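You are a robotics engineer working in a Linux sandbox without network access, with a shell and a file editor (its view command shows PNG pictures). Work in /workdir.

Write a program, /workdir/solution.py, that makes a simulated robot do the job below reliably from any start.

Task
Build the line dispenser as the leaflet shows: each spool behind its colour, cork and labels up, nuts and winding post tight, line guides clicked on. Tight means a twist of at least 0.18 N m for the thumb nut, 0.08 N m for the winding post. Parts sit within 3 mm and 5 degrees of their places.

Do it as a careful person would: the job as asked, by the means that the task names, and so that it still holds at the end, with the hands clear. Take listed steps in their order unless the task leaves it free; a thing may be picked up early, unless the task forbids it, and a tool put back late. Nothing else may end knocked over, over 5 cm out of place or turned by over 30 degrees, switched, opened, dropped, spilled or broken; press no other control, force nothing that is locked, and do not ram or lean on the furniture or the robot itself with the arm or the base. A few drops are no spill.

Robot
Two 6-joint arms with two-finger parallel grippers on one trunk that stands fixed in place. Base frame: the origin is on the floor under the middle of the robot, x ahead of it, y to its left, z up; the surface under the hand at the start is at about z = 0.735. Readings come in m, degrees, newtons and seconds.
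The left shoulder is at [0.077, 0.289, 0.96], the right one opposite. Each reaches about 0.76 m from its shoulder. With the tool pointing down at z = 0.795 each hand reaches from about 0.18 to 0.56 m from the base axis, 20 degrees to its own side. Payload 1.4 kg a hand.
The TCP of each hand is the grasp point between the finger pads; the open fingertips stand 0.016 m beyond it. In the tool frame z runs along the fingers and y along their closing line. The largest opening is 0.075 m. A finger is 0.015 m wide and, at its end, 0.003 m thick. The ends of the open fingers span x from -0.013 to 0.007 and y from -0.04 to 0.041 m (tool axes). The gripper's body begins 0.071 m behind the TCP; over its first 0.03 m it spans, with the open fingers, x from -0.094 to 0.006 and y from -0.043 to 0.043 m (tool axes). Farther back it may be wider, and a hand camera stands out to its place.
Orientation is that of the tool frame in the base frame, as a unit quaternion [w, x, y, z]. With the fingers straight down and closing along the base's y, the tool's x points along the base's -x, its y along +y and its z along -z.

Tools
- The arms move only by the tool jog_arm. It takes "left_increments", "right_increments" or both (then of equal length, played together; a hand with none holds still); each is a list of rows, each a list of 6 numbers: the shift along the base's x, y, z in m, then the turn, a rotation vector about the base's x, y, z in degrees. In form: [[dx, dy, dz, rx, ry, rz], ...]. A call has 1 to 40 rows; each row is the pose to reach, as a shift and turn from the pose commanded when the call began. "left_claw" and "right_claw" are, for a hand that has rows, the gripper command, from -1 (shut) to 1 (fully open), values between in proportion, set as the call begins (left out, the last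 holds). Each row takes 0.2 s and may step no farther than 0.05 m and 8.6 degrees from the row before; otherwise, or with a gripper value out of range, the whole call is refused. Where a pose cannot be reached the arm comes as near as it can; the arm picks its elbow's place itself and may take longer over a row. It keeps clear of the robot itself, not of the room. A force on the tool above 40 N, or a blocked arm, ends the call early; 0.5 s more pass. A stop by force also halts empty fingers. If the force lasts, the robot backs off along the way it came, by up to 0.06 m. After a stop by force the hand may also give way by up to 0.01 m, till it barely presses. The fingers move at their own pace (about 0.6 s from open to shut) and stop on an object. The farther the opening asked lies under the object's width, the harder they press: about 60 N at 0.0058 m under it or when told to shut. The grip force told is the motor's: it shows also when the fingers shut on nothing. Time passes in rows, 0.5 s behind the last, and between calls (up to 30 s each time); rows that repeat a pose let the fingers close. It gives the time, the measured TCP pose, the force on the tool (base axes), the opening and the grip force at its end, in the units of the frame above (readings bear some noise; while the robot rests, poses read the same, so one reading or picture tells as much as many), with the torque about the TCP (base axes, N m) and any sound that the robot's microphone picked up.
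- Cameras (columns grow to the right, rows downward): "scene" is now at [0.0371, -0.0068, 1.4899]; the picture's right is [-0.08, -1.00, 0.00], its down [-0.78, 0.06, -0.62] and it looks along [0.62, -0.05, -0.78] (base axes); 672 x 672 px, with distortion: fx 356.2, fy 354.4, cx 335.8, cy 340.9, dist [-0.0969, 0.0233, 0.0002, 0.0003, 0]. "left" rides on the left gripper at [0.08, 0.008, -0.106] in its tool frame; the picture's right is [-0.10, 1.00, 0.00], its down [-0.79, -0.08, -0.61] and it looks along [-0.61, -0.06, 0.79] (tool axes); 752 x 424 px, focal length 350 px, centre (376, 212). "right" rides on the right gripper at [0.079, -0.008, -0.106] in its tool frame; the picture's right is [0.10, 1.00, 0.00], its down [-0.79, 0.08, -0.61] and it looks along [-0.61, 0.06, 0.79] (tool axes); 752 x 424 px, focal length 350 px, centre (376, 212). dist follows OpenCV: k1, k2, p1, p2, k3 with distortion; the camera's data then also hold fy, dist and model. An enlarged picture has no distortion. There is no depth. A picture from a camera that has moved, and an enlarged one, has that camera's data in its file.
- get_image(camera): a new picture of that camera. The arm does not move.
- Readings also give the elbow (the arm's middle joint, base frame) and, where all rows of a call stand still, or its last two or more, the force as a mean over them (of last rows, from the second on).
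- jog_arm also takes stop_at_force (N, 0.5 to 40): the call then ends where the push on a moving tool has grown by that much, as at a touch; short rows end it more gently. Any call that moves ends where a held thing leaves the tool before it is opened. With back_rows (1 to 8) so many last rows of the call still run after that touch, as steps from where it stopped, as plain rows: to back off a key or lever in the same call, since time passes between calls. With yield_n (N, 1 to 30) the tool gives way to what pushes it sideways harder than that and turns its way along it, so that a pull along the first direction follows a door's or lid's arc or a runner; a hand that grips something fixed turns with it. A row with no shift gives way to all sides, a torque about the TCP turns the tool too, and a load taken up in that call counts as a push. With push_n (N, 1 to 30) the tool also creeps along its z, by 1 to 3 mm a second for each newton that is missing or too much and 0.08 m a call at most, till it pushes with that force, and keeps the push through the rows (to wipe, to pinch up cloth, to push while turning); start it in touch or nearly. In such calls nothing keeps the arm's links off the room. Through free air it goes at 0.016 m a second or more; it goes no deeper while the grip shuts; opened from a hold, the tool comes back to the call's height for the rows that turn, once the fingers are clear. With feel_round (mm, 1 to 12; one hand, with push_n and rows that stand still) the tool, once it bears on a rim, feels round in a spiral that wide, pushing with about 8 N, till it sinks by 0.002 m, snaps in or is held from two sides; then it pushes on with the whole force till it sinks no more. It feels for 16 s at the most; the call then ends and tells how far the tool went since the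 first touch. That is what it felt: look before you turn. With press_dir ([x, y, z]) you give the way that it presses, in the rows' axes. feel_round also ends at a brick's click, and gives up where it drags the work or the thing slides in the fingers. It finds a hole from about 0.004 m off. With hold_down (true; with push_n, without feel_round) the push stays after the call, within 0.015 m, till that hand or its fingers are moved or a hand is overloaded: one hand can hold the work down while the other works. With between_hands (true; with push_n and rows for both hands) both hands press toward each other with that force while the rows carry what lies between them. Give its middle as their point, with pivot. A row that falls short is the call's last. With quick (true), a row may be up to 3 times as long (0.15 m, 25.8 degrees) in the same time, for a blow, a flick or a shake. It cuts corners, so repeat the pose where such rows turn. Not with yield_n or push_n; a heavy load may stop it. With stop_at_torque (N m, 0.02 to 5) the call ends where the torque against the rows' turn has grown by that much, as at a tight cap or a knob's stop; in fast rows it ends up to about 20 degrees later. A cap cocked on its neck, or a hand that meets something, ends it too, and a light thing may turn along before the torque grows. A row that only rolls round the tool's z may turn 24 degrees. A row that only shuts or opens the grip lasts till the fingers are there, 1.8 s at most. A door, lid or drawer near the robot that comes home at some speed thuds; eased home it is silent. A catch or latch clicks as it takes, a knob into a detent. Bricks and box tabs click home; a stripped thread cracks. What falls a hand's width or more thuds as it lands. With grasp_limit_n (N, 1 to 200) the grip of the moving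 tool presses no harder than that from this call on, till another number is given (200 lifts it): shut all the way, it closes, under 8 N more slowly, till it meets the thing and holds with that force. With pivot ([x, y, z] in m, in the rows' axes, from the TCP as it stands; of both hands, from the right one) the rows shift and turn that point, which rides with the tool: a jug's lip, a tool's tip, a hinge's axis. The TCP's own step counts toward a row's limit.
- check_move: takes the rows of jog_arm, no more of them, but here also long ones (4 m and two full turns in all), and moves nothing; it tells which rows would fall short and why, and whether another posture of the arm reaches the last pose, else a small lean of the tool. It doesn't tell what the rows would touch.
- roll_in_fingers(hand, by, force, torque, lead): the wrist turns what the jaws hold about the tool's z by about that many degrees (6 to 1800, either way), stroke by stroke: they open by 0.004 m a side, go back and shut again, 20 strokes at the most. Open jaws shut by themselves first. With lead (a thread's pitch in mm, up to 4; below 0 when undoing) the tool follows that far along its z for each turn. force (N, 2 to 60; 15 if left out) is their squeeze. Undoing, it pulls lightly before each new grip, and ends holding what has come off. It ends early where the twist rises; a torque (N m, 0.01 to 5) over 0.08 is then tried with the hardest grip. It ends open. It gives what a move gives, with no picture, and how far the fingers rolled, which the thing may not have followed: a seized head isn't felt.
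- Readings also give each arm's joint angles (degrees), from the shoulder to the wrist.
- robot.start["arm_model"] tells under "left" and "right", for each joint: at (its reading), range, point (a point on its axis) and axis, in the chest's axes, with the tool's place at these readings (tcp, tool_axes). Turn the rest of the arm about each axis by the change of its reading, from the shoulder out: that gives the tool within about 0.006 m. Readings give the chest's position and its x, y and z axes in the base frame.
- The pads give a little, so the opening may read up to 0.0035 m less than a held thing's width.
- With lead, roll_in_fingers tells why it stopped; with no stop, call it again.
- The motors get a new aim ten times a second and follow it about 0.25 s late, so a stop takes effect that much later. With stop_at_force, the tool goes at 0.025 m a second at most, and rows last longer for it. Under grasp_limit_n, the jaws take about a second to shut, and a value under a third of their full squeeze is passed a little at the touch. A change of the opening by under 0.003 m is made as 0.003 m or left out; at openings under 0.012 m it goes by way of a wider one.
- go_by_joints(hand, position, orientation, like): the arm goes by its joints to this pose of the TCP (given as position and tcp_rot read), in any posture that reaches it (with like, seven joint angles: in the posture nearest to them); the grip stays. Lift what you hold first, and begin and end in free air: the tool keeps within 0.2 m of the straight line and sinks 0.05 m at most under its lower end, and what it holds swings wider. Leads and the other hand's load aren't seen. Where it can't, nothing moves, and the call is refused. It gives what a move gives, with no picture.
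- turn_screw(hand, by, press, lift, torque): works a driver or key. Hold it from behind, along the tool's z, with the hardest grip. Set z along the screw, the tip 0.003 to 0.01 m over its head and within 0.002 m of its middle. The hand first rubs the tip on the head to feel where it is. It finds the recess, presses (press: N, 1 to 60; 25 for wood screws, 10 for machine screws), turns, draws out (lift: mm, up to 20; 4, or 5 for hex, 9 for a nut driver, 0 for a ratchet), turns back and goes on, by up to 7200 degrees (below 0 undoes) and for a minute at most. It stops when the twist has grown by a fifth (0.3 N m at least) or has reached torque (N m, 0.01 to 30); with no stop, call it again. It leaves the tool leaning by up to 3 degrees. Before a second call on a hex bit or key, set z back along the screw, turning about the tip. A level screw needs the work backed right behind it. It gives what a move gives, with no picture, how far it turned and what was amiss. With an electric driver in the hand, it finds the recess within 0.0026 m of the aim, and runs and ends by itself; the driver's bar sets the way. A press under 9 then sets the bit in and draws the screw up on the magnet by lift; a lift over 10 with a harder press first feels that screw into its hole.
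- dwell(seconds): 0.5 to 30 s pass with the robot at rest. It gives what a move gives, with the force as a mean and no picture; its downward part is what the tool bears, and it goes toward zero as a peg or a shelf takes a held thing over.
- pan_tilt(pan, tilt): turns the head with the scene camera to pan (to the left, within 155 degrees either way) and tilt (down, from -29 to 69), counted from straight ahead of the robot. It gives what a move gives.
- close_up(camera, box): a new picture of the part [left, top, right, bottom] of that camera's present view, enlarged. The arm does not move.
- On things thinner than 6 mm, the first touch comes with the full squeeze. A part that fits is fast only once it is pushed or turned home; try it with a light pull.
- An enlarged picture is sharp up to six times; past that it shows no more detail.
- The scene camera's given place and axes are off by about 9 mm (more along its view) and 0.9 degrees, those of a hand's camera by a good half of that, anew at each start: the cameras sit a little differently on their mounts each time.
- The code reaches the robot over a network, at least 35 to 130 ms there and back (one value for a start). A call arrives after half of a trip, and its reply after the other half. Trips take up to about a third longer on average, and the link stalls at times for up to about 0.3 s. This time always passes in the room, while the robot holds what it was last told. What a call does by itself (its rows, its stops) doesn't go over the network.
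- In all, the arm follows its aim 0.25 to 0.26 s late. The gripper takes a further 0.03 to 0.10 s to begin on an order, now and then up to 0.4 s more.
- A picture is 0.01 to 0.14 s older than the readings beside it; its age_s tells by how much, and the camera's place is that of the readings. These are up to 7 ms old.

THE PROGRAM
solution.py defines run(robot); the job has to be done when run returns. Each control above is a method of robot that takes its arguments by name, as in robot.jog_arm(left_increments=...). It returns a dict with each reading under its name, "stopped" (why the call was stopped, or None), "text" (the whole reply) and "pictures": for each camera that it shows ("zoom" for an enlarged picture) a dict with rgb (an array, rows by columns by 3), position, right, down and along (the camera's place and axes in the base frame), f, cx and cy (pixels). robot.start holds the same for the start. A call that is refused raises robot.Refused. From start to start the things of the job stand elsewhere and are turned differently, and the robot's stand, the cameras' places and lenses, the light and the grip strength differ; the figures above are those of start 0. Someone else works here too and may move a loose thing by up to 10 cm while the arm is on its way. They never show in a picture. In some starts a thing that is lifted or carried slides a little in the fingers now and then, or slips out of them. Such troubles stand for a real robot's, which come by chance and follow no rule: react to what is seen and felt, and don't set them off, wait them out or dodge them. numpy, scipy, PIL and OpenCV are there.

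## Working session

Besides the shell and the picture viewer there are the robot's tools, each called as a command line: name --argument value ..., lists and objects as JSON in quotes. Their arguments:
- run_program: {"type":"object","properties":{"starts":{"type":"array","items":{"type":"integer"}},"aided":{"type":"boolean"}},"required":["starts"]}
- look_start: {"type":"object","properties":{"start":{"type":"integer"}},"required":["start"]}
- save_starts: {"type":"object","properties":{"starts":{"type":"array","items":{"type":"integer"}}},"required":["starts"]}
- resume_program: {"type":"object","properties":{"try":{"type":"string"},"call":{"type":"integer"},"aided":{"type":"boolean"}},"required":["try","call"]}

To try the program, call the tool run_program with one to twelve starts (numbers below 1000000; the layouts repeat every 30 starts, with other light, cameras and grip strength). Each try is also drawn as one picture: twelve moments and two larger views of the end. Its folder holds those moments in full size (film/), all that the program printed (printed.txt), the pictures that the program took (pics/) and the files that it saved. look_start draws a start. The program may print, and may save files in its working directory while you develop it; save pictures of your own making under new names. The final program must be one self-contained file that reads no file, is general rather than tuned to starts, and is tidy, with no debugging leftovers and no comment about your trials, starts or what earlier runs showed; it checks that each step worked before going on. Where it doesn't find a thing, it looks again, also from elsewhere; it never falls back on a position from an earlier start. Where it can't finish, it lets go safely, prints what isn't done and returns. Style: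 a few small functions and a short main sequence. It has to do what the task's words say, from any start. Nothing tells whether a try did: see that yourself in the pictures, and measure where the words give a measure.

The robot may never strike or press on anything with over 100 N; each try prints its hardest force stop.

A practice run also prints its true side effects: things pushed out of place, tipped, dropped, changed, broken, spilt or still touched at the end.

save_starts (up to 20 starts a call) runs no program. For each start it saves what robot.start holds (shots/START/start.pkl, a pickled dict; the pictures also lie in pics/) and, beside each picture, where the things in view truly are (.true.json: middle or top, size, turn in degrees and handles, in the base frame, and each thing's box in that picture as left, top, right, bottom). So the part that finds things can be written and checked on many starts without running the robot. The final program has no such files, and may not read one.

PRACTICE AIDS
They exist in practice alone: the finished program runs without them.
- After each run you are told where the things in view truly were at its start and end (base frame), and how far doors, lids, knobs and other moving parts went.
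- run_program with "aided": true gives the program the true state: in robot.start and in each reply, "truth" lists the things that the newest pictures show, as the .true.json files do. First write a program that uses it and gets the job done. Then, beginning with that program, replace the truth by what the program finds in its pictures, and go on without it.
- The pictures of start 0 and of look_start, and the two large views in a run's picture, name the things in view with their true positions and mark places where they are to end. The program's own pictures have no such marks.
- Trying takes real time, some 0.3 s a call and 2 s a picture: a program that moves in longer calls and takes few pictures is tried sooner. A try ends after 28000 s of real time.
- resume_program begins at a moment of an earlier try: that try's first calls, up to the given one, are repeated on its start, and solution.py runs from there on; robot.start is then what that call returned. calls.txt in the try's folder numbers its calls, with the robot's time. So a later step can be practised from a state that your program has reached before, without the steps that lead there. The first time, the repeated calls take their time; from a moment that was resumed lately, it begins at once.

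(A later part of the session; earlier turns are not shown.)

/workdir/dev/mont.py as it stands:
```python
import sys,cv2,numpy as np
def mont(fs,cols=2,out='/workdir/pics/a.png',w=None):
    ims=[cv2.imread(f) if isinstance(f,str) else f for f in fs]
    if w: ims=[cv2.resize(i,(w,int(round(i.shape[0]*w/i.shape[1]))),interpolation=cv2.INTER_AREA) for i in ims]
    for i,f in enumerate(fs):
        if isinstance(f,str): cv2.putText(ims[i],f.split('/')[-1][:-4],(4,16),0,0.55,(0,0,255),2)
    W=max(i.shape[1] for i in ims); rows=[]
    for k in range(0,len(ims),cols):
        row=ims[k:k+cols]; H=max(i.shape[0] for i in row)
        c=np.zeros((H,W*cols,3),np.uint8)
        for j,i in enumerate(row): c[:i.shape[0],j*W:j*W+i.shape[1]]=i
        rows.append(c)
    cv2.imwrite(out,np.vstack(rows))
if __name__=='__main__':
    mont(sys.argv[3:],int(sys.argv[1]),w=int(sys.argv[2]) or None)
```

```bash
cd /workdir/runs/027_start9; head -100 printed.txt | grep -v '^base\|  haul' | cut -c1-170; grep haul printed.txt | sed -n '2~3p'; ls pics | tr '\n' ' '; cd ../../dev; python mont.py 2 600 $(ls ../runs/027_start9/pics/*left.png | tail -6 | head -2)
```

```text
---- mark 1
SCENE -0.51 [492.  60.] -88.0 12 of 13 offset [0. 0. 0.] t=7.0 call=5 pics=2
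MOVE get_ready left
cal left [-0.37  2.23  3.1  -0.06  0.02  0.42] [0.06 0.07 0.15 0.26 0.24 0.48]
---- mark 15
SCENE -0.58 [492.  48.] -88.0 13 of 13 offset [  0.08 -12.17   0.  ] t=27.1 call=19 pics=9
MOVE get_ready right
cal right [ 3.92  1.95  0.48 -0.06 -0.13  0.29] [0.23 0.09 0.07 0.22 0.38 0.24]
---- mark 29
SCENE -0.58 [495.  48.] -88.0 13 of 13 offset [  1.92 -13.97   0.  ] t=43.6 call=32 pics=16
MOVE haul left spindle yellow [522.56  60.97] -27 tilt 20 [-0.15 -0.04  0.  ]
  off [-1.31  2.46 -0.44] [ 0.24 -0.01 -0.03]
  off [-0.72 -0.4   0.28] [-0.07 -0.27  0.08]
shut 0.0077 [-3.55 -0.82  2.81]
---- mark 56
SCENE -0.59 [363.  -3.] -64.0 13 of 13 offset [  3.19 -17.78   0.  ] t=88.9 call=59 pics=21
MOVE mount left disc  [547. 412.] 103 tilt 0 disc blue [-92.  28.] 68
disc score 0.88 like 0.88 81 [-0.22  0.42  0.5 ] moved [-1.32  1.95 -0.77] [ 0.09  0.01 -0.01]
disc score 0.75 like 0.74 72 [-0.38  0.43  0.5 ] moved [-0.24  1.75 -1.6 ] [-0.96 -0.78  0.08]
  off [ 0.9  -0.76  1.38] [-0.08 -0.1  -0.27]
shut 0.0372 [ 1.19 -0.03  2.02]
disc score 0.68 like 0.56 97 [-0.61  0.47  0.55] moved [ 0.16 -0.31 -1.32] [0.05 0.64 0.01]
held [-3.36 -0.35 17.79] w 0.0372 T [0.35, 0.098, 0.835] tilt 1
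  off [-0.58  0.65 -1.  ] [ 0.37 -0.   -0.42]
  off [ 0.85 -0.09 -1.19] [-0.02  0.01  0.07]
lined (0, 0) T-est [-0.3   0.85  0.19] tilt 0 yaw -41.0
  press 3 h 48.08 xy [-1.29  0.69] False
  press 1 h -0.9 xy [-1.3 -0. ] False
disc score 0.65 like 0.63 88 [-0.38  0.42  0.53] moved [-0.51  0.44  0.19] [-0.16  0.01  0.  ]
sits [-0.61 -0.28  0.19] T-est [ 0.28  0.98 -0.19] tilt 0 yaw -41.0
---- mark 82
SCENE -0.59 [363.  -3.] -64.0 12 of 12 offset [  2.41 -15.94   0.  ] t=131.1 call=85 pics=31
MOVE shift_part right disc  [624. -71.] 22 tilt 32 to [460. 132.]
disc score 0.43 like 0.43 41 [-0.29  0.44  0.51] moved [ 7.4  -4.85  3.28] [-0.63  0.58 -0.04]
disc score 0.78 like 0.74 93 [-0.49  0.4   0.48] moved [-3.12  2.94 -0.21] [-0.35 -0.3   0.02]
  off [ 3.89 -4.35  1.38] [ 0.02 -0.03 -0.21]
disc score 0.81 like 0.77 96 [-0.47  0.4   0.48] moved [ 0.52  0.04 -0.45] [-0.4  -0.63  0.01]
  off [-1.21  1.2   1.32] [-0.05 -0.21  0.13]
shut 0.0362 [2.38 1.43 1.21]
down [463.16 129.67 747.12] T [0.465, 0.126, 0.746] tilt 3
---- mark 101
SCENE -0.59 [366.  -3.] -64.0 12 of 12 offset [  4.81 -16.87   0.  ] t=172.2 call=104 pics=37
MOVE mount left disc  [465. 124.] -23 tilt 0 disc yellow [-12.  28.] 3
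disc score 0.87 like 0.87 96 [-0.29  0.42  0.5 ] moved [-2.27 -1.07  0.19] [-0.31  0.36  0.03]
disc score 0.0428 like -2.5 70 [-0.1  -0.01 -0.01] moved [0.16 8.6  1.05] [0.43 0.16 0.02]
MISS the disc is not where it was
---- mark 111
SCENE -0.59 [366.  -3.] -64.0 12 of 12 offset [  4.81 -16.87   0.  ] t=193.2 call=114 pics=41
MOVE mount left disc  [469. 175.] -17 tilt 0 disc yellow [-12.  28.] 3
disc score 0.91 like 0.9 87 [-0.32  0.43  0.5 ] moved [-3.64  0.2   1.1 ] [-0.4   0.39  0.  ]
disc score 0.82 like 0.76 83 [-0.53  0.43  0.5 ] moved [ 1.11 -1.56 -2.48] [-0.33  0.06 -0.05]
  off [-1.7   0.39  3.34] [-0.08 -0.11  0.25]
shut 0.0372 [0.61 0.96 1.06]
disc score 0.68 like 0.27 98 [-1.02  0.45  0.55] moved [-0.32 -0.02 -5.34] [-0.27  1.37  0.03]
held [-2.49 -0.24 22.8 ] w 0.037 T [0.383, 0.027, 0.821] tilt 2
  off [ 1.46 -0.62  0.69] [-0.14 -0.15 -0.31]
  off [-0.07 -0.09  0.91] [ 0.07  0.15 -0.11]
lined (0, 0) T-est [ 0.61 -0.28 -0.91] tilt 0 yaw -17.0
  press 3 h 45.08 xy [-0.59  0.69] False
  press 1 h 0.12 xy [-0.3  0.6] False
disc score 0.64 like 0.63 89 [-0.24  0.44  0.54] moved [-0.41  0.59  0.36] [-0.06  0.05  0.02]
sits [-0.71 -0.13  0.36] T-est [ 0.44  0.17 -0.36] tilt 0 yaw -17.0
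---- mark 137
SCENE -0.59 [363.  -3.] -64.0 11 of 11 offset [  3.55 -17.55   0.  ] t=234.7 call=140 pics=51
MOVE shift_part left disc  [663.  55.] -22 tilt 42 to [460. 132.]
disc score 0.2 like -2.27 19 [0. 0. 0.] moved [10.46 -0.31  1.39] [0.32 0.29 0.01]
MISS the disc is not where it was
---- mark 145
SCENE -0.59 [363.  -3.] -64.0 11 of 11 offset [  3.55 -17.55   0.  ] t=255.9 call=148 pics=54
MOVE shift_part left disc  [663.  55.] -22 tilt 42 to [460. 132.]
disc score 0.19 like -2.28 18 [0. 0. 0.] moved [12.22 -1.    1.16] [0.35 0.34 0.01]
  haul 0.0 [0. 0. 0.] [ 0.34  1.15  0.83 -0.22  0.6   0.26] 0.0077
  haul 6.62 [-5.7 -4.3  0.9] [-2.76 -0.35  1.84  9.93  1.83 -0.67] 0.0082
  haul 20.04 [-19.7  -3.9   1.5] [-4.39 -1.49  2.89 18.11  6.78 -1.37] 0.0084
  haul 79.65 [-80.1  -8.8   0.4] [-5.51 -0.25  2.42 10.94 12.41 -3.07] 0.0082
  haul 136.7 [-133.4  -30.3   -1.4] [-6.3  -0.04  2.35  7.12 15.7  -2.97] 0.0084
000_left.json 000_left.png 000_right.json 000_right.png 000_scene.json 000_scene.png 005_zoom.json 005_zoom.png 006_zoom.json 006_zoom.png 010_left.json 010_left.png 012_left.json 012_left.png 014_left.json 014_left.png 016_left.json 016_left.png 017_left.json 017_left.png 022_zoom.json 022_zoom.png 023_zoom.json 023_zoom.png 027_right.json 027_right.png 029_right.json 029_right.png 031_right.json 031_right.png 034_right.json 034_right.png 035_right.json 035_right.png 038_zoom.json 038_zoom.png 039_zoom.json 039_zoom.png 042_left.json 042_left.png 044_left.json 044_left.png 047_left.json 047_left.png 072_zoom.json 072_zoom.png 073_zoom.json 073_zoom.png 076_left.json 076_left.png 078_left.json 078_left.png 085_left.json 085_left.png 086_zoom.json 086_zoom.png 088_left.json 088_left.png 090_left.json 090_left.png 100_left.json 100_left.png 101_zoom.json 101_zoom.png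 104_zoom.json 104_zoom.png 105_zoom.json 105_zoom.png 108_right.json 108_right.png 110_right.json 110_right.png 112_right.json 112_right.png 121_right.json 121_right.png 127_zoom.json 127_zoom.png 128_zoom.json 128_zoom.png 130_left.json 130_left.png 133_left.json 133_left.png 139_zoom.json 139_zoom.png 140_zoom.json 140_zoom.png 142_left.json 142_left.png 145_left.json 145_left.png 150_left.json 150_left.png 151_zoom.json 151_zoom.png 153_left.json 153_left.png 156_left.json 156_left.png 164_left.json 164_left.png 165_zoom.json 165_zoom.png 168_zoom.json 168_zoom.png 169_zoom.json 169_zoom.png 171_left.json 171_left.png 177_zoom.json 177_zoom.png 178_zoom.json 178_zoom.png 181_left.json 181_left.png 186_zoom.json 186_zoom.png 187_zoom.json 187_zoom.png 190_left.json 190_left.png 195_zoom.json 195_zoom.png 196_zoom.json 196_zoom.png 199_left.json 199_left.png 204_zoom.json 204_zoom.png 205_zoom.json 205_zoom.png 208_left.json 208_left.png 213_zoom.json 213_zoom.png 214_zoom.json 214_zoom.png 217_left.json 217_left.png 
```

View /workdir/pics/a.png

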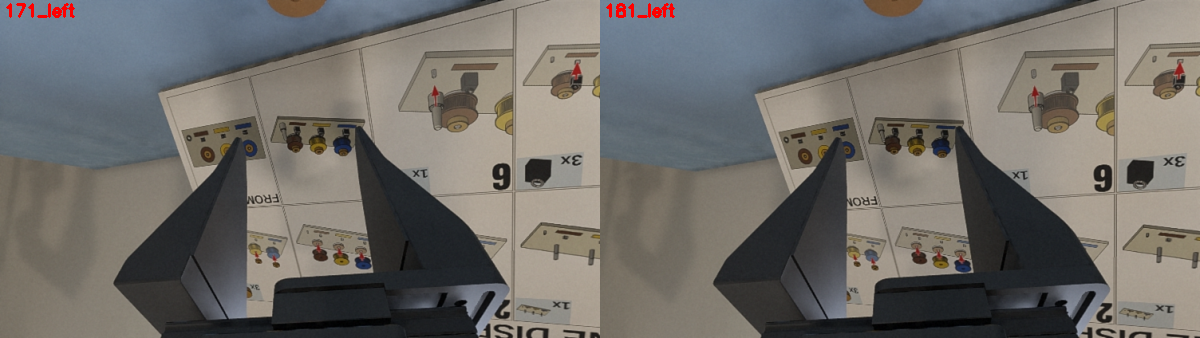

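```bash
cd /workdir/src; wc -l *.py; cat m0_head.py m1_kin.py m2_arm.py
```

```text
   65 dbg.py
   91 m0_head.py
   40 m1_kin.py
  158 m2_arm.py
  232 m3_vision.py
  108 m4_survey.py
  238 m5_plan.py
  312 m6_skills.py
   75 m7_main.py
   14 mk.py
 1333 total
"""Builds the line dispenser with two soft arms.

The head camera surveys the table before every step. The base is first drawn to where
the hands can stand upright over its pins, and parts that lie too far are fetched nearer.
Each part is then guided onto its pin by the hand's own camera, in the leaflet's order.
Lengths are in m, angles in degrees; a pose is a 4 x 4 matrix in the base frame.
"""
from collections import namedtuple
from functools import cached_property

import cv2
import numpy as np
from numpy.linalg import inv, norm
from scipy.optimize import least_squares
from scipy.spatial.transform import Rotation

UP = np.array([0., 0., 1.])
TABLE, BASE_TOP = .735, .747                # heights of the table and of the top of the base
CARRY = .85                                 # height of the empty hand's TCP on its ways

# The base in its own frame: origin in the middle of its top, labels toward -y.
BASE_HALF = np.array([.14, .065])
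SLOTS = dict(blue=-.092, yellow=-.012, brown=.068)
LABEL_HALF, LABEL_Y = .028, (-.0497, -.03685)
SPINDLE_Y, PEG_Y, STUD = .028, -.0241, (.1204, -.036)

# width, height: size. hold: how far over its foot the fingertips end. squeeze: grip in N.
# Heights over the base: of the top of its pin, of its foot when put on (rest) and when home (seat).
Kind = namedtuple('Kind', 'width height hold squeeze pin rest seat', defaults=(0, 0, 0))
KINDS = dict(disc=Kind(.038, .010, .0025, 25, .056, 0, 0),
             spool=Kind(.053, .028, .010, 40, .056, .010, .010),
             nut=Kind(.028, .016, .005, 30, .056, .045, .038),
             guide=Kind(.018, .033, .010, 50, .0095, 0, 0),
             post=Kind(.020, .062, .034, 40, .011, .004, 0),
             spindle=Kind(.008, .056, .014, 30))
TIGHT = dict(nut=.22, post=.12)                     # twists in N m at which turning stops
Part = namedtuple('Part', 'kind colour pose')       # the pose is that of its foot


class Miss(Exception):
    """A step did not work out; the table has to be looked at again."""


# ---------------------------------------------------------------- geometry

def rot(v):
    return cv2.Rodrigues(np.radians(np.asarray(v, float)))[0]


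def rvec(R):
    return Rotation.from_matrix(R).as_rotvec(degrees=True)


def unit(v):
    return v / norm(v, axis=-1, keepdims=True)


def wrap(angle, full=360):
    return (angle + full / 2) % full - full / 2


def heading(v):
    return np.degrees(np.arctan2(v[..., 1], v[..., 0]))


def pose(p, R=np.eye(3)):
    T = np.eye(4)
    T[:3, :3], T[:3, 3] = R, p
    return T


def upright(p, yaw=0):
    return pose(p, rot(UP * yaw))


def raised(T, height):
    return pose(UP * height) @ T


def apply(T, points):
    return np.asarray(points) @ T[:3, :3].T + T[:3, 3]


def facing(yaw, tilt=0):
    """Tool axes with the fingers down, their tips tilted toward the direction yaw."""
    return rot(UP * yaw) @ rot([0, 180 - tilt, 0])


def grid(xs, ys, zs=(0,)):
    return np.stack(np.meshgrid(xs, ys, zs, indexing='ij'), -1).reshape(-1, 3)


# ---------------------------------------------------------------- the arm

SHOULDERS = np.array([[.06, .3, .96], [.06, -.3, .96]])       # left, right
# Each joint: its axis, and its place in the frame of the joint before it.
JOINT_AXES = np.eye(3)[[2, 1, 1, 1, 0, 2]]
JOINT_PLACES = np.array([[0, 0, 0], [.02, 0, 0], [0, 0, .264], [-.06, 0, .245], [0, 0, .074], [0, 0, 0]])
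TCP = np.array([.044, 0, .1663])
LOWEST = np.array([-110, -80, 28, -84, -80, -112])
HIGHEST = np.array([110, 112, 168, 84, 80, 112])
STIFFNESS = np.radians([80, 80, 80, 10, 10, 10])        # N m per degree
FRICTION = np.array([.33, 1.35, .8, .6, .68, .55])      # degrees by which a joint trails its aim
RUN_UP = np.array([1.5, 4.5, 3.5, 2.8, 2.2, 2.2])       # degrees that take up this slack for certain


def forward(shoulder, q):
    """Pose of the TCP and its Jacobian at the joint angles q."""
    p, R, places, axes = shoulder, np.eye(3), [], []
    for axis, place, angle in zip(JOINT_AXES, JOINT_PLACES, q):
        p, R = p + R @ place, R @ rot(axis * angle)
        places.append(p)
        axes.append(R @ axis)
    p = p + R @ TCP
    return pose(p, R), np.vstack([np.cross(axes, p - places).T, np.transpose(axes)])


def inverse(shoulder, T):
    """Joint angles for a pose of the TCP; the elbow is nearly straight where it is too far."""
    wrist = apply(T, -TCP) - shoulder
    turn = heading(wrist)
    R = rot(-UP * turn) @ T[:3, :3]
    pitch = np.arctan2(R[0, 2], R[2, 2]) % (2 * np.pi)
    x, z = np.array([norm(wrist[:2]) - JOINT_PLACES[1, 0], wrist[2]]) \
        - JOINT_PLACES[4, 2] * np.array([np.sin(pitch), np.cos(pitch)])
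    upper, fore = norm(JOINT_PLACES[2:4], axis=1)
    bend = np.arccos(np.clip((x * x + z * z - upper ** 2 - fore ** 2) / (2 * upper * fore), -1, .985))
    lift = np.arctan2(x, z) - np.arctan2(fore * np.sin(bend), upper + fore * np.cos(bend))
    bend -= np.arctan2(JOINT_PLACES[3, 0], JOINT_PLACES[3, 2])
    return np.r_[turn, np.degrees([lift, bend, pitch - lift - bend, -np.arcsin(R[1, 2]),
                                   np.arctan2(R[1, 0], R[1, 1])])]


class Arm:
    """One arm, with what its camera has shown about the errors of its readings.

    reading: the TCP as the motors tell it. aim: as commanded. hand: as it is believed to be.
    """

    def __init__(self, robot, side, shoulder):
        self.robot, self.side, self.shoulder = robot, side, shoulder
        self.lean, self.sag, self.camera_error = np.zeros(3), 0., np.eye(4)
        self.lag = FRICTION.copy()
        self.read(robot.start)
        self.aim = self.reading
        self.camera = View(robot.start['pictures'][side], inv(self.reading))      # in the tool frame

    def read(self, reply):
        w, x, y, z = reply[self.side + '_tcp_rot']
        self.reading = pose(reply[self.side + '_position'], Rotation.from_quat([x, y, z, w]).as_matrix())
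        self.q = inverse(self.shoulder, self.reading)
        self.width, self.text = reply[self.side + '_width'], reply['text']

    def azimuth(self, T):
        return heading(T[:3, 3] - self.shoulder)

    def radius(self, T):
        return norm(T[:2, 3] - self.shoulder[:2])

    def corrected(self, T, sign=1):
        """The true pose for a reading; with sign -1, the reading for a true pose."""
        pivot = T @ pose([-TCP[0], 0, 0])
        R = rot(sign * rot(UP * self.azimuth(pivot)) @ self.lean) @ T[:3, :3]
        return pose(pivot[:3, 3] + sign * self.sag * UP + TCP[0] * R[:, 0], R)

    @property
    def hand(self):
        return self.corrected(self.reading)

    def level(self, T, height, lean=False):
        """Learns from a thing seen at T that truly stands level at this height; returns its pose."""
        held = inv(self.hand) @ T
        if lean:
            self.lean = self.lean + rot(-UP * self.azimuth(self.hand)) @ np.degrees(np.cross(T[:3, 2], UP))
        self.sag += height - (self.hand @ held)[2, 3]
        T = self.hand @ held
        return upright(T[:3, 3], heading(T[:3, 0]))

    def joints(self, T):
        return inverse(self.shoulder, self.corrected(T, -1))

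    def reaches(self, T):
        q = inverse(self.shoulder, T)
        return np.all((q > LOWEST) & (q < HIGHEST))

    def look(self, closely_at=None):
        """A view through the hand's camera, or an enlarged one round a point in the tool frame."""
        if closely_at is None:
            picture = self.robot.get_image(camera=self.side)['pictures'][self.side]
        else:
            middle = np.clip(self.camera.pixels(closely_at), 100, np.array(self.camera.rgb.shape[1::-1]) - 100)
            box = np.int32(np.r_[middle - 100, middle + 100]).tolist()
            picture = self.robot.close_up(camera=self.side, box=box)['pictures']['zoom']
        return View(picture, self.hand @ self.camera_error @ inv(self.reading))

    def play(self, poses, opening=None, **options):
        """Runs through these aims. Returns whether a stop on torque ended that early."""
        if opening is not None:
            options[self.side + '_claw'] = float(np.clip(opening / .0375 - 1, -1, 1))
        for first in range(0, len(poses), 40):
            rows = poses[first:first + 40]
            options[self.side + '_increments'] = [
                np.r_[T[:3, 3] - self.aim[:3, 3], rvec(T[:3, :3] @ self.aim[:3, :3].T)].tolist() for T in rows]
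            reply = self.robot.jog_arm(**options)
            self.read(reply)
            cut_short = reply['stopped'] or 'out of reach' in self.text
            self.aim = self.reading if cut_short else rows[-1]
            if cut_short and 'torque grew' in self.text:
                return True
            if cut_short:
                raise Miss(reply['stopped'] or 'a pose is out of reach')
        return False

    def route(self, start, q, step=.035):
        """Aims that lead from the pose start to the joint angles q, evenly in height."""
        q0, end = inverse(self.shoulder, start), forward(self.shoulder, q)[0]
        slip = start[:3, 3] - forward(self.shoulder, q0)[0][:3, 3]

        def at(t):
            T = pose(slip * (1 - t)) @ forward(self.shoulder, q0 + (q - q0) * t)[0]
            return raised(T, start[2, 3] * (1 - t) + end[2, 3] * t - T[2, 3])

        probes = [at(t) for t in np.linspace(0, 1, 7)]
        moves = [inv(a) @ b for a, b in zip(probes, probes[1:])]
        rows = int(6 * max(max(norm(T[:3, 3]) / step, norm(rvec(T[:3, :3])) / 7.5) for T in moves)) + 1
        return [at(t) for t in np.arange(1, rows + 1) / rows]

    def go(self, *goals, opening=None):
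        poses = [self.aim]
        for T in goals:
            poses += self.route(poses[-1], np.clip(self.joints(T), LOWEST - 4, HIGHEST + 4))
        self.play(poses[1:] + poses[-1:], opening)

    def travel(self, T, height=CARRY, opening=None):
        """Goes up, and then over to the place above T."""
        self.go(*(raised(P, max(0, height - P[2, 3])) for P in (self.hand, T)), opening=opening)

    def shift(self, d, step=.008):
        rows = int(norm(d) / step) + 1
        self.play([pose(d * min(1, k / rows)) @ self.aim for k in range(1, rows + 2)])

    def downward(self, T):
        """Joint angles at T, and the way that each joint turns as the hand comes down there."""
        q = self.joints(T)
        way = np.where(q >= self.joints(raised(T, .01)), 1, -1)
        way[[0, 4, 5]] = 1
        return q, way

    def settle(self, T):
        """Comes to T exactly: every joint arrives from a known side and is aimed past it by its lag."""
        q, way = self.downward(T)
        aim = q + way * self.lag
        run_up = [forward(self.shoulder, aim - way * RUN_UP * t)[0] for t in (1, .72, .5, .34, .22, .12, .05, 0, 0)]
        self.play(self.route(self.aim, aim - way * RUN_UP, .025) + run_up)
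        self.lag += (np.clip(way * (aim - self.q), 0, 2.5 * FRICTION) - self.lag) / 2

    def flex(self, q, force):
        """By how much the joints have to be aimed farther for the hand to push with this force."""
        return forward(self.shoulder, q)[1][:3].T @ force / STIFFNESS

    def press(self, T, force):
        """Pushes straight down at T."""
        q, way = self.downward(T)
        poses = self.route(self.aim, q + way * self.lag + self.flex(q, -UP * force), .005)
        self.play(poses + poses[-1:])

    def glide(self, d, push=np.zeros(3), step=.01):
        """Moves straight by d from where the hand truly is, allowing for friction and for a push."""
        aims = []
        for t in np.linspace(0, 1, int(norm(d) / step) + 2):
            q = inverse(self.shoulder, pose(d * t) @ self.reading)
            rates = np.linalg.solve(forward(self.shoulder, q)[1], np.r_[unit(d), 0, 0, 0])
            aims.append(q + np.tanh(2 * rates) * FRICTION + self.flex(q, push))
        self.play(self.route(self.aim, aims[0], .015) + [forward(self.shoulder, q)[0] for q in aims[1:]])

    def roll(self, angle, pace, sink=0, **options):
        """Turns the hand about the line of its fingers, clockwise as seen from above."""
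        rows = int(abs(angle) / pace) + 1
        return self.play([raised(self.aim, -sink * min(1, 3 * t)) @ upright(0, angle * t)
                          for t in np.arange(1, rows + 1) / rows], **options)

    def shut(self, force):
        self.play([self.aim], 0, grasp_limit_n=force)

    def let_go(self, spare, rise):
        """Takes all strain off what is held, opens by so much and rises."""
        self.play(self.route(self.aim, self.q, .015))
        self.play([self.aim], self.width + spare)
        self.glide(UP * rise, step=.015)
```

```bash
cd /workdir/src; cat m3_vision.py m4_survey.py
```

```text
# ---------------------------------------------------------------- pictures

def opponent(rgb):
    """Lightness, red over green and green over blue, all as logarithms."""
    log = np.log(rgb + 10)
    return np.stack([log.mean(-1), log[..., 0] - log[..., 1], log[..., 1] - log[..., 2]], -1)


def sample(image, pixels):
    flat = pixels.reshape(-1, pixels.shape[-2], 2).astype(np.float32)
    found = cv2.remap(image, flat, None, cv2.INTER_LINEAR, borderValue=(np.nan,) * 3)
    return found.reshape(pixels.shape[:-1] + image.shape[2:])


class View:
    """A picture without distortion, with the pose of its camera."""

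    def __init__(self, picture, correction=np.eye(4)):
        axes = Rotation.from_matrix(np.transpose([picture[k] for k in ('right', 'down', 'along')]))
        self.pose = correction @ pose(picture['position'], axes.as_matrix())
        self.eye = self.pose[:3, 3]
        self.f, self.centre = picture['f'], np.array([picture['cx'], picture['cy']]) - .5
        self.rgb = picture['rgb'].astype(np.float32)

    def pixels(self, points):
        seen = (points - self.eye) @ self.pose[:3, :3]
        return seen[..., :2] / np.maximum(seen[..., 2:], 1e-3) * self.f + self.centre

    def slope(self, points, directions):
        """The way that these directions run in the picture."""
        return unit(self.pixels(points + 1e-4 * directions) - self.pixels(points) + 1e-9)

    @cached_property
    def tint(self):
        """Colours relative to the blue of the table."""
        tint = opponent(cv2.GaussianBlur(self.rgb, (0, 0), 1))
        table = tint[::4, ::4].reshape(-1, 3)
        table = table[(table[:, 0] > 4.2) & np.all(abs(table[:, 1:] + .16) < .13, 1)]
        return tint - np.float32(np.median(table, 0) if len(table) > 50 else [5.1, -.12, -.13])

    @cached_property
    def grain(self):
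        """Direction of the edges as a doubled angle, nearly of unit length where they are clear."""
        log = np.log(cv2.GaussianBlur(self.rgb, (0, 0), 1) + 25)
        x, y = cv2.Sobel(log, -1, 1, 0) / 8, cv2.Sobel(log, -1, 0, 1) / 8
        grain = np.dstack([(x * x - y * y).mean(-1), (2 * x * y).mean(-1)])
        grain /= (x * x + y * y).mean(-1, keepdims=True) + .012 ** 2
        return cv2.GaussianBlur(grain, (0, 0), max(1, self.f / 700))

    def classes(self, points):
        """For each class of colour, which of the points show it."""
        light, red, yellow = np.moveaxis(sample(self.tint, self.pixels(points)), -1, 0)
        warm = red + yellow
        return dict(table=(warm < .13) & (warm > -.25) & (yellow < .12) & (light > -.9),
                    pale=(warm > .17) & (red < .26) & (yellow < .35) & (light > -.6),
                    blue=warm < -.3, yellow=(yellow > .62) & (red > .1),
                    brown=(red > .29) & (yellow < .62), black=light < -.8)


# ---------------------------------------------------------------- what things look like

# Points on edges, the way the edges run and their outward side; then the step in colour
# across them and how far it may be off.
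Edges = namedtuple('Edges', 'points along out step spread', defaults=(0, 1e3))

# Rims in mm: radius, height, and the cosine up to which they show, from the side of the eye.
RIMS = dict(disc=[(18.55, 10, -1), (18.96, 7.4, .35), (18.96, .35, .35), (5.33, 10, -1)],
            spool=[(26.6, 28, -1), (26.6, 0, .35), (26.6, 1.9, .75), (5.3, 28, -1)],
            nut=[(13.95, 15.4, -1), (13.45, 16, .75), (13.95, 5.4, .35), (5.15, 16, -1)],
            post=[(4.01, 61.9, -1), (5.52, 59.84, -.2), (8.95, 23.75, .3), (10.09, 0, .35)])
FLANKS = dict(post=[((6.25, 40), (5.52, 59.8)), ((10.09, 4), (10.09, 22))])    # from, to: radius, height
GUIDE_BODY, GUIDE_BEVEL, BASE_BEVEL = np.array([.01794, .014, .0223]), .00113, .0023
LABEL_STEPS = dict(blue=((-.5, -.35, -.5), (.2, .15, .18)), yellow=((-.3, .1, .8), (.2, .06, .3)),
                   brown=((-.75, .25, .18), (.25, .11, .14)))


def round_outline(kind, eye):
    points, along, toward = [], [], np.arctan2(eye[1], eye[0])
    for radius, height, least in RIMS[kind]:
        a = np.linspace(-np.pi, np.pi, 48 if radius > 8 else 24, endpoint=False)
        a = a[np.cos(a) >= least] + toward
        out = np.c_[np.cos(a), np.sin(a), 0 * a]
        points.append(out * radius + height * UP)
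        along.append(np.cross(UP, out))
    for foot, top in FLANKS.get(kind, ()):
        for a in toward + np.array([-1, 1]) * np.arccos(min(1, foot[0] / 1e3 / norm(eye[:2]))):
            points.append(np.linspace(foot, top, 14) @ [[np.cos(a), np.sin(a), 0], UP])
            along.append(np.tile(UP, (14, 1)))
    return np.vstack(points) / 1e3, np.vstack(along)


def guide_outline(eye):
    """The edges of the guide's body between a face that shows and one that does not."""
    middle, half = GUIDE_BODY * UP / 2, GUIDE_BODY / 2 - GUIDE_BEVEL
    points, along = [], []
    for corner in grid((-1, 0, 1), (-1, 0, 1), (-1, 0, 1)):
        if abs(corner).sum() == 2 and np.sum(corner * (eye - middle) > half) == 1:
            way = 1 - abs(corner)
            out = unit(np.cross(way, eye - middle - corner * half))
            points.append(middle + np.linspace(corner - way, corner + way, 16) * half
                          + GUIDE_BEVEL * out * np.sign(out @ corner))
            along.append(np.tile(way, (16, 1)))
    return np.vstack(points), np.vstack(along)


def rectangle(low, high, spacing):
    """Points along the sides of a level rectangle, and their outward directions."""
    corners = np.array([low, [high[0], low[1]], high, [low[0], high[1]], low]) @ np.eye(2, 3)
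    points, out = [], []
    for a, b in zip(corners, corners[1:]):
        points.append(np.linspace(a, b, int(norm(b - a) / spacing) + 2)[1:-1])
        out.append(np.tile(np.cross(unit(b - a), UP), (len(points[-1]), 1)))
    return np.vstack(points), np.vstack(out)


def base_edges(eye):
    """The far sides of the base's top and the borders of its labels."""
    points, out = rectangle(-BASE_HALF, BASE_HALF, .005)
    far = np.sum((eye - points) * out, 1) < -.15 * eye[2]
    points, along = (points - BASE_BEVEL * (out + UP))[far], np.cross(UP, out[far])
    out = unit(np.cross(along, eye - points))
    edges = [Edges(points + BASE_BEVEL * out, along, out, (.25, .13, .16), (.4, .06, .08))]
    for colour, x in SLOTS.items():
        points, out = rectangle((x - LABEL_HALF, LABEL_Y[0]), (x + LABEL_HALF, LABEL_Y[1]), .0025)
        edges.append(Edges(points, np.cross(UP, out), out, *LABEL_STEPS[colour]))
    return edges


def edges_of(view, kind, T):
    """The edges that a thing at the pose T shows in this view, in its own frame."""
    eye = apply(inv(T), view.eye)
    if kind == 'base':
        return base_edges(eye)
    points, along = guide_outline(eye) if kind == 'guide' else round_outline(kind, eye)
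    return [Edges(points, along, unit(np.cross(along, eye - points)))]


# ---------------------------------------------------------------- finding and measuring

def match_base(view, T, span, turns):
    """Rough pose of the base within span of T, from the colours in the plane of its top."""
    cell = .002 if span < .1 else .003
    xs, shifts = np.arange(-.16, .16, cell), np.arange(-.16 - span, .16 + span, cell)
    seen = view.classes(apply(T, grid(shifts, shifts)).reshape(len(shifts), -1, 3))
    best = -np.inf, T
    for turn in turns:
        x, y = (grid(xs, xs) @ rot(UP * turn)).T[:2].reshape(2, len(xs), -1)
        rim = np.maximum(abs(x) - BASE_HALF[0], abs(y) - BASE_HALF[1])
        labels = {colour: 4 * ((abs(x - at) < LABEL_HALF) & (y > LABEL_Y[0]) & (y < LABEL_Y[1]))
                  for colour, at in SLOTS.items()}
        weights = dict(labels, table=np.where(rim < 0, -1, .5 * (rim < .02)),
                       pale=np.where(rim < 0, .3, -1. * (rim < .02)) - sum(labels.values()) / 4)
        scores = sum(cv2.matchTemplate(np.float32(seen[k]), np.float32(w), cv2.TM_CCORR)
                     for k, w in weights.items())
        _, score, _, (j, i) = cv2.minMaxLoc(scores * cell ** 2)
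        if score > best[0]:
            best = score, T @ upright([i * cell - span, j * cell - span, 0], turn)
    return best


def match_part(view, kind, T, span, turns=(0,), cell=.001):
    """Rough pose of a part within span of T, and how well its outline shows there (up to 1)."""
    steps = np.arange(-span, span + 1e-6, cell)
    shifts = grid(steps, steps) @ T[:3, :3].T
    best = -np.inf, T
    for turn in turns if kind == 'guide' else (0,):
        turned = T @ upright(0, turn)
        edges = edges_of(view, kind, turned)[0]
        points = apply(turned, edges.points)
        x, y = view.slope(points, edges.along @ turned[:3, :3].T).T
        grain = np.nan_to_num(sample(view.grain, view.pixels(shifts[:, None] + points)))
        scores = np.einsum('spk,pk->s', grain, np.c_[y * y - x * x, -2 * x * y]) / len(points)
        if scores.max() > best[0]:
            best = scores.max(), pose(shifts[scores.argmax()]) @ turned
    return best


def trace(view, T, edges, reach):
    """Seeks each edge point across its edge: those found, their pixels and the edge's normals."""
    points = apply(T, edges.points)
    along = view.slope(points, edges.along @ T[:3, :3].T)
    normal = along @ [[0, -1], [1, 0]]
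    normal *= np.sign(np.sum(normal * view.slope(points, edges.out @ T[:3, :3].T), 1, keepdims=True))
    line = view.pixels(points)[:, None] + normal[:, None] * np.arange(-reach - 5, reach + 6)[:, None]
    profile = sum(sample(view.rgb, line + k * along[:, None]) for k in (-1, 0, 1)) / 3
    at = [profile[:, k:k + 2 * reach + 1] for k in range(11)]
    inner, outer = sum(at[1:4]) / 3, sum(at[7:10]) / 3
    miss = np.sum(((opponent(inner) - opponent(outer) - edges.step) / edges.spread) ** 2, -1)
    contrast = norm(inner - outer, axis=-1) + 1e-3
    before, here, after = (np.sum((at[k - 1] - at[k + 1]) * (inner - outer), -1) / contrast for k in (4, 5, 6))
    crest = (miss < 7) & (here >= before) & (here >= after) & (here > contrast / 4)
    offsets = np.arange(-reach, reach + 1)
    score = np.where(crest, np.sqrt(abs(here)) * np.exp(-miss / 8 - (offsets / (reach + 1)) ** 2 / 2), 0)
    i = np.flatnonzero(score.max(1) > 0)
    k = score[i].argmax(1)
    finer = (before - after)[i, k] / 2 / np.minimum((before - 2 * here + after)[i, k], -1e-6)
    return edges.points[i], line[i, k + 5] + normal[i] * finer[:, None], normal[i]


def fit(view, kind, guess, doubt, reaches):
    """Exact pose of a thing near the guess, and how many edge points bear it out.

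    doubt: how far the guess may be off along, and (in radians) about, its own axes.
    """
    T, doubt = guess, np.asarray(doubt)
    for reach in reaches:
        found = [trace(view, T, edges, reach) for edges in edges_of(view, kind, T)]
        points, pixels, normals = map(np.concatenate, zip(*found))
        if len(points) < 10:
            return guess, 0
        for scale in np.geomspace(max(reach / 2, .8), max(reach / 8, .6), 5):
            seen = inv(view.pose) @ T
            X = apply(seen, points)
            miss = np.sum((view.pixels(apply(T, points)) - pixels) * normals, 1)
            pull = np.c_[normals, -np.sum(normals * X[:, :2], 1) / X[:, 2]] * view.f / X[:, 2:] @ seen[:3, :3]
            J = np.c_[pull, np.cross(points, pull)]
            weights = 1 / (scale + miss ** 2 / scale) ** 2
            moved = inv(guess) @ T
            step = -np.linalg.solve(J.T * weights @ J + np.diag(doubt ** -2), J.T @ (weights * miss)
                                    + np.r_[moved[:3, 3], np.radians(rvec(moved[:3, :3]))] / doubt ** 2)
            T = T @ pose(step[:3], rot(np.degrees(step[3:])))
    return T, np.sum(abs(miss) < 1.5)


def tint_of(view, kind, T):
    """The middling colour of a part's top, or of its side where that tells more."""
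    width, height = KINDS[kind][:2]
    radius, heights = dict(spool=(.45, (.3, .6, 1)), guide=(.3, (.3, .6)), post=(.1, (.2, .6))).get(kind, (.36, (1,)))
    a = np.radians(heading(apply(inv(T), view.eye)) + np.linspace(-1, 1, 12) * (60 if heights[0] < 1 else 165))
    points = [np.c_[np.cos(a), np.sin(a), 0 * a] * radius * width + UP * height * h for h in heights]
    return np.median(np.nan_to_num(sample(view.tint, view.pixels(apply(T, np.vstack(points))))), 0)

# ---------------------------------------------------------------- the survey

# For each sort of part: its class of colour, its tint, and how far the tint may be off.
LOOKS = {('disc', ''): ('brown', (-.25, .42, .5), (.35, .1, .14)),
         ('spool', 'blue'): ('blue', (-.75, -.3, -.46), (.5, .2, .2)),
         ('spool', 'yellow'): ('yellow', (-.5, .28, 1.1), (.5, .12, .35)),
         ('spool', 'brown'): ('brown', (-.95, .42, .3), (.45, .14, .15)),
         ('nut', ''): ('yellow', (-.5, .37, .95), (.55, .12, .25)),
         ('guide', ''): ('black', (-1.25, .13, .09), (.4, .12, .12)),
         ('post', ''): ('pale', (0, .15, .16), (.35, .07, .08))}
CELL = .004
FIELD = grid(np.arange(.1, 1, CELL), np.arange(-.9, .9, CELL), [TABLE]).reshape(225, -1, 3)


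def panorama(robot, correction):
    """One view of the whole table, joined from two enlarged pictures."""
    left, right = (robot.close_up(camera='scene', box=box)['pictures']['zoom']
                   for box in ([40, 150, 360, 470], [312, 150, 632, 470]))
    scale, (height, width) = left['f'] / right['f'], left['rgb'].shape[:2]
    shift = [left[k] - scale * right[k] for k in ('cx', 'cy')]
    rgb = cv2.warpAffine(right['rgb'], np.c_[scale * np.eye(2), shift], (int(shift[0] + scale * width), height),
                         borderMode=cv2.BORDER_REPLICATE)
    rgb[:, :width] = left['rgb']
    return View(dict(left, rgb=rgb), correction)


def without_specks(mask, size):
    disc = cv2.getStructuringElement(cv2.MORPH_ELLIPSE, (int(size / CELL) | 1,) * 2)
    return cv2.morphologyEx(np.uint8(mask), cv2.MORPH_OPEN, disc) > 0


def table_top(view):
    """The cells of FIELD that lie on the table, and those of them that show it bare."""
    bare = view.classes(FIELD)['table']
    broad = without_specks(bare, .03)
    columns = np.flatnonzero(broad[FIELD[:, 0, 0] > .45].mean(0) > .2)
    if len(columns) < 50:
        raise Miss('the table is not to be seen')
    rows = np.flatnonzero(broad[:, columns].mean(1) > .4)
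    top = np.zeros_like(bare)
    top[rows[0]:rows[-1], columns[0]:columns[-1]] = True
    return top, top & bare


def off_base(base, points):
    """How far the points lie beside the base; below zero over it."""
    return np.max(abs(apply(inv(base), points)[..., :2]) - BASE_HALF, -1)


def likeness(view, kind, colour, T, score):
    """The score of an outline, less what its colour speaks against it."""
    _, tint, spread = LOOKS[kind, colour]
    return score - .08 * np.sum(((tint_of(view, kind, T) - tint) / spread) ** 2)


def sightings(view, base, top, sorts):
    """Everything on the table or the base that looks like a standing part, the likeliest first."""
    found, steps = [], np.arange(-.02, .021, .004)
    within_reach = np.min(norm((FIELD[:, :, None] - SHOULDERS)[..., :2], axis=-1), -1) < .765
    for tile in FIELD[::10, ::10][(top & within_reach)[::10, ::10]]:
        tile = np.r_[tile[:2], BASE_TOP if off_base(base, tile) < 0 else TABLE]
        for kind, colour in sorts:
            around = grid(steps, steps, [KINDS[kind].height * .6]) + tile
            if view.classes(around)[LOOKS[kind, colour][0]].sum() >= 4:
                T = match_part(view, kind, pose(tile), .02, range(0, 180, 30), .002)[1]
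                score, T = match_part(view, kind, T, .003, range(-20, 21, 5))
                score = likeness(view, kind, colour, T, score) - .15 * (off_base(base, T[:3, 3]) < .01)
                found.append((score, Part(kind, colour, T)))
    return sorted(found, key=lambda entry: -entry[0])


class Scene:
    """Where the base and the loose parts are, and how much room there is on the table."""

    def __init__(self, view, wanted, mounted):
        top, bare = table_top(view)
        score, self.base = match_base(view, pose([.48, 0, BASE_TOP]), .36, range(0, 360, 4))
        if score < .01:
            raise Miss('the base is not to be seen')
        self.mounted, self.parts, wanted = mounted, [], list(wanted)
        taken = self.fixtures()
        for score, part in sightings(view, self.base, top, set(wanted)):
            if score > .4 and part[:2] in wanted and not any(covers(view, other, part) for other in taken):
                wanted.remove(part[:2])
                self.parts.append(part)
                taken.append(part)
        self.right_edge = FIELD[top][:, 1].min()
        fixed = without_specks(top & ~bare & (off_base(self.base, FIELD) > .015), .085)
        self.clearing = cv2.distanceTransform(np.uint8(top & ~fixed), cv2.DIST_L2, 5) * CELL

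    def fixtures(self):
        """The spindles and what has been mounted so far."""
        spindles = [Part('spindle', colour, pose([x, SPINDLE_Y, 0])) for colour, x in SLOTS.items()]
        return [part._replace(pose=self.base @ part.pose) for part in spindles + self.mounted]

    def room(self, points):
        """Distance from the table's edge and from large things that have to stay."""
        cells = np.int32((points - FIELD[0, 0])[..., :2] / CELL + .5)
        i, j = np.moveaxis(np.clip(cells, 0, np.array(FIELD.shape[:2]) - 1), -1, 0)
        return self.clearing[i, j]


def covers(view, part, other):
    """Whether the two are seen in the same place."""
    ways = [unit(apply(p.pose, UP * KINDS[p.kind].height / 2) - view.eye) for p in (part, other)]
    apart = norm(np.cross(*ways)) * norm(part.pose[:3, 3] - view.eye)
    return apart < .33 * (KINDS[part.kind].width + KINDS[other.kind].width)
```

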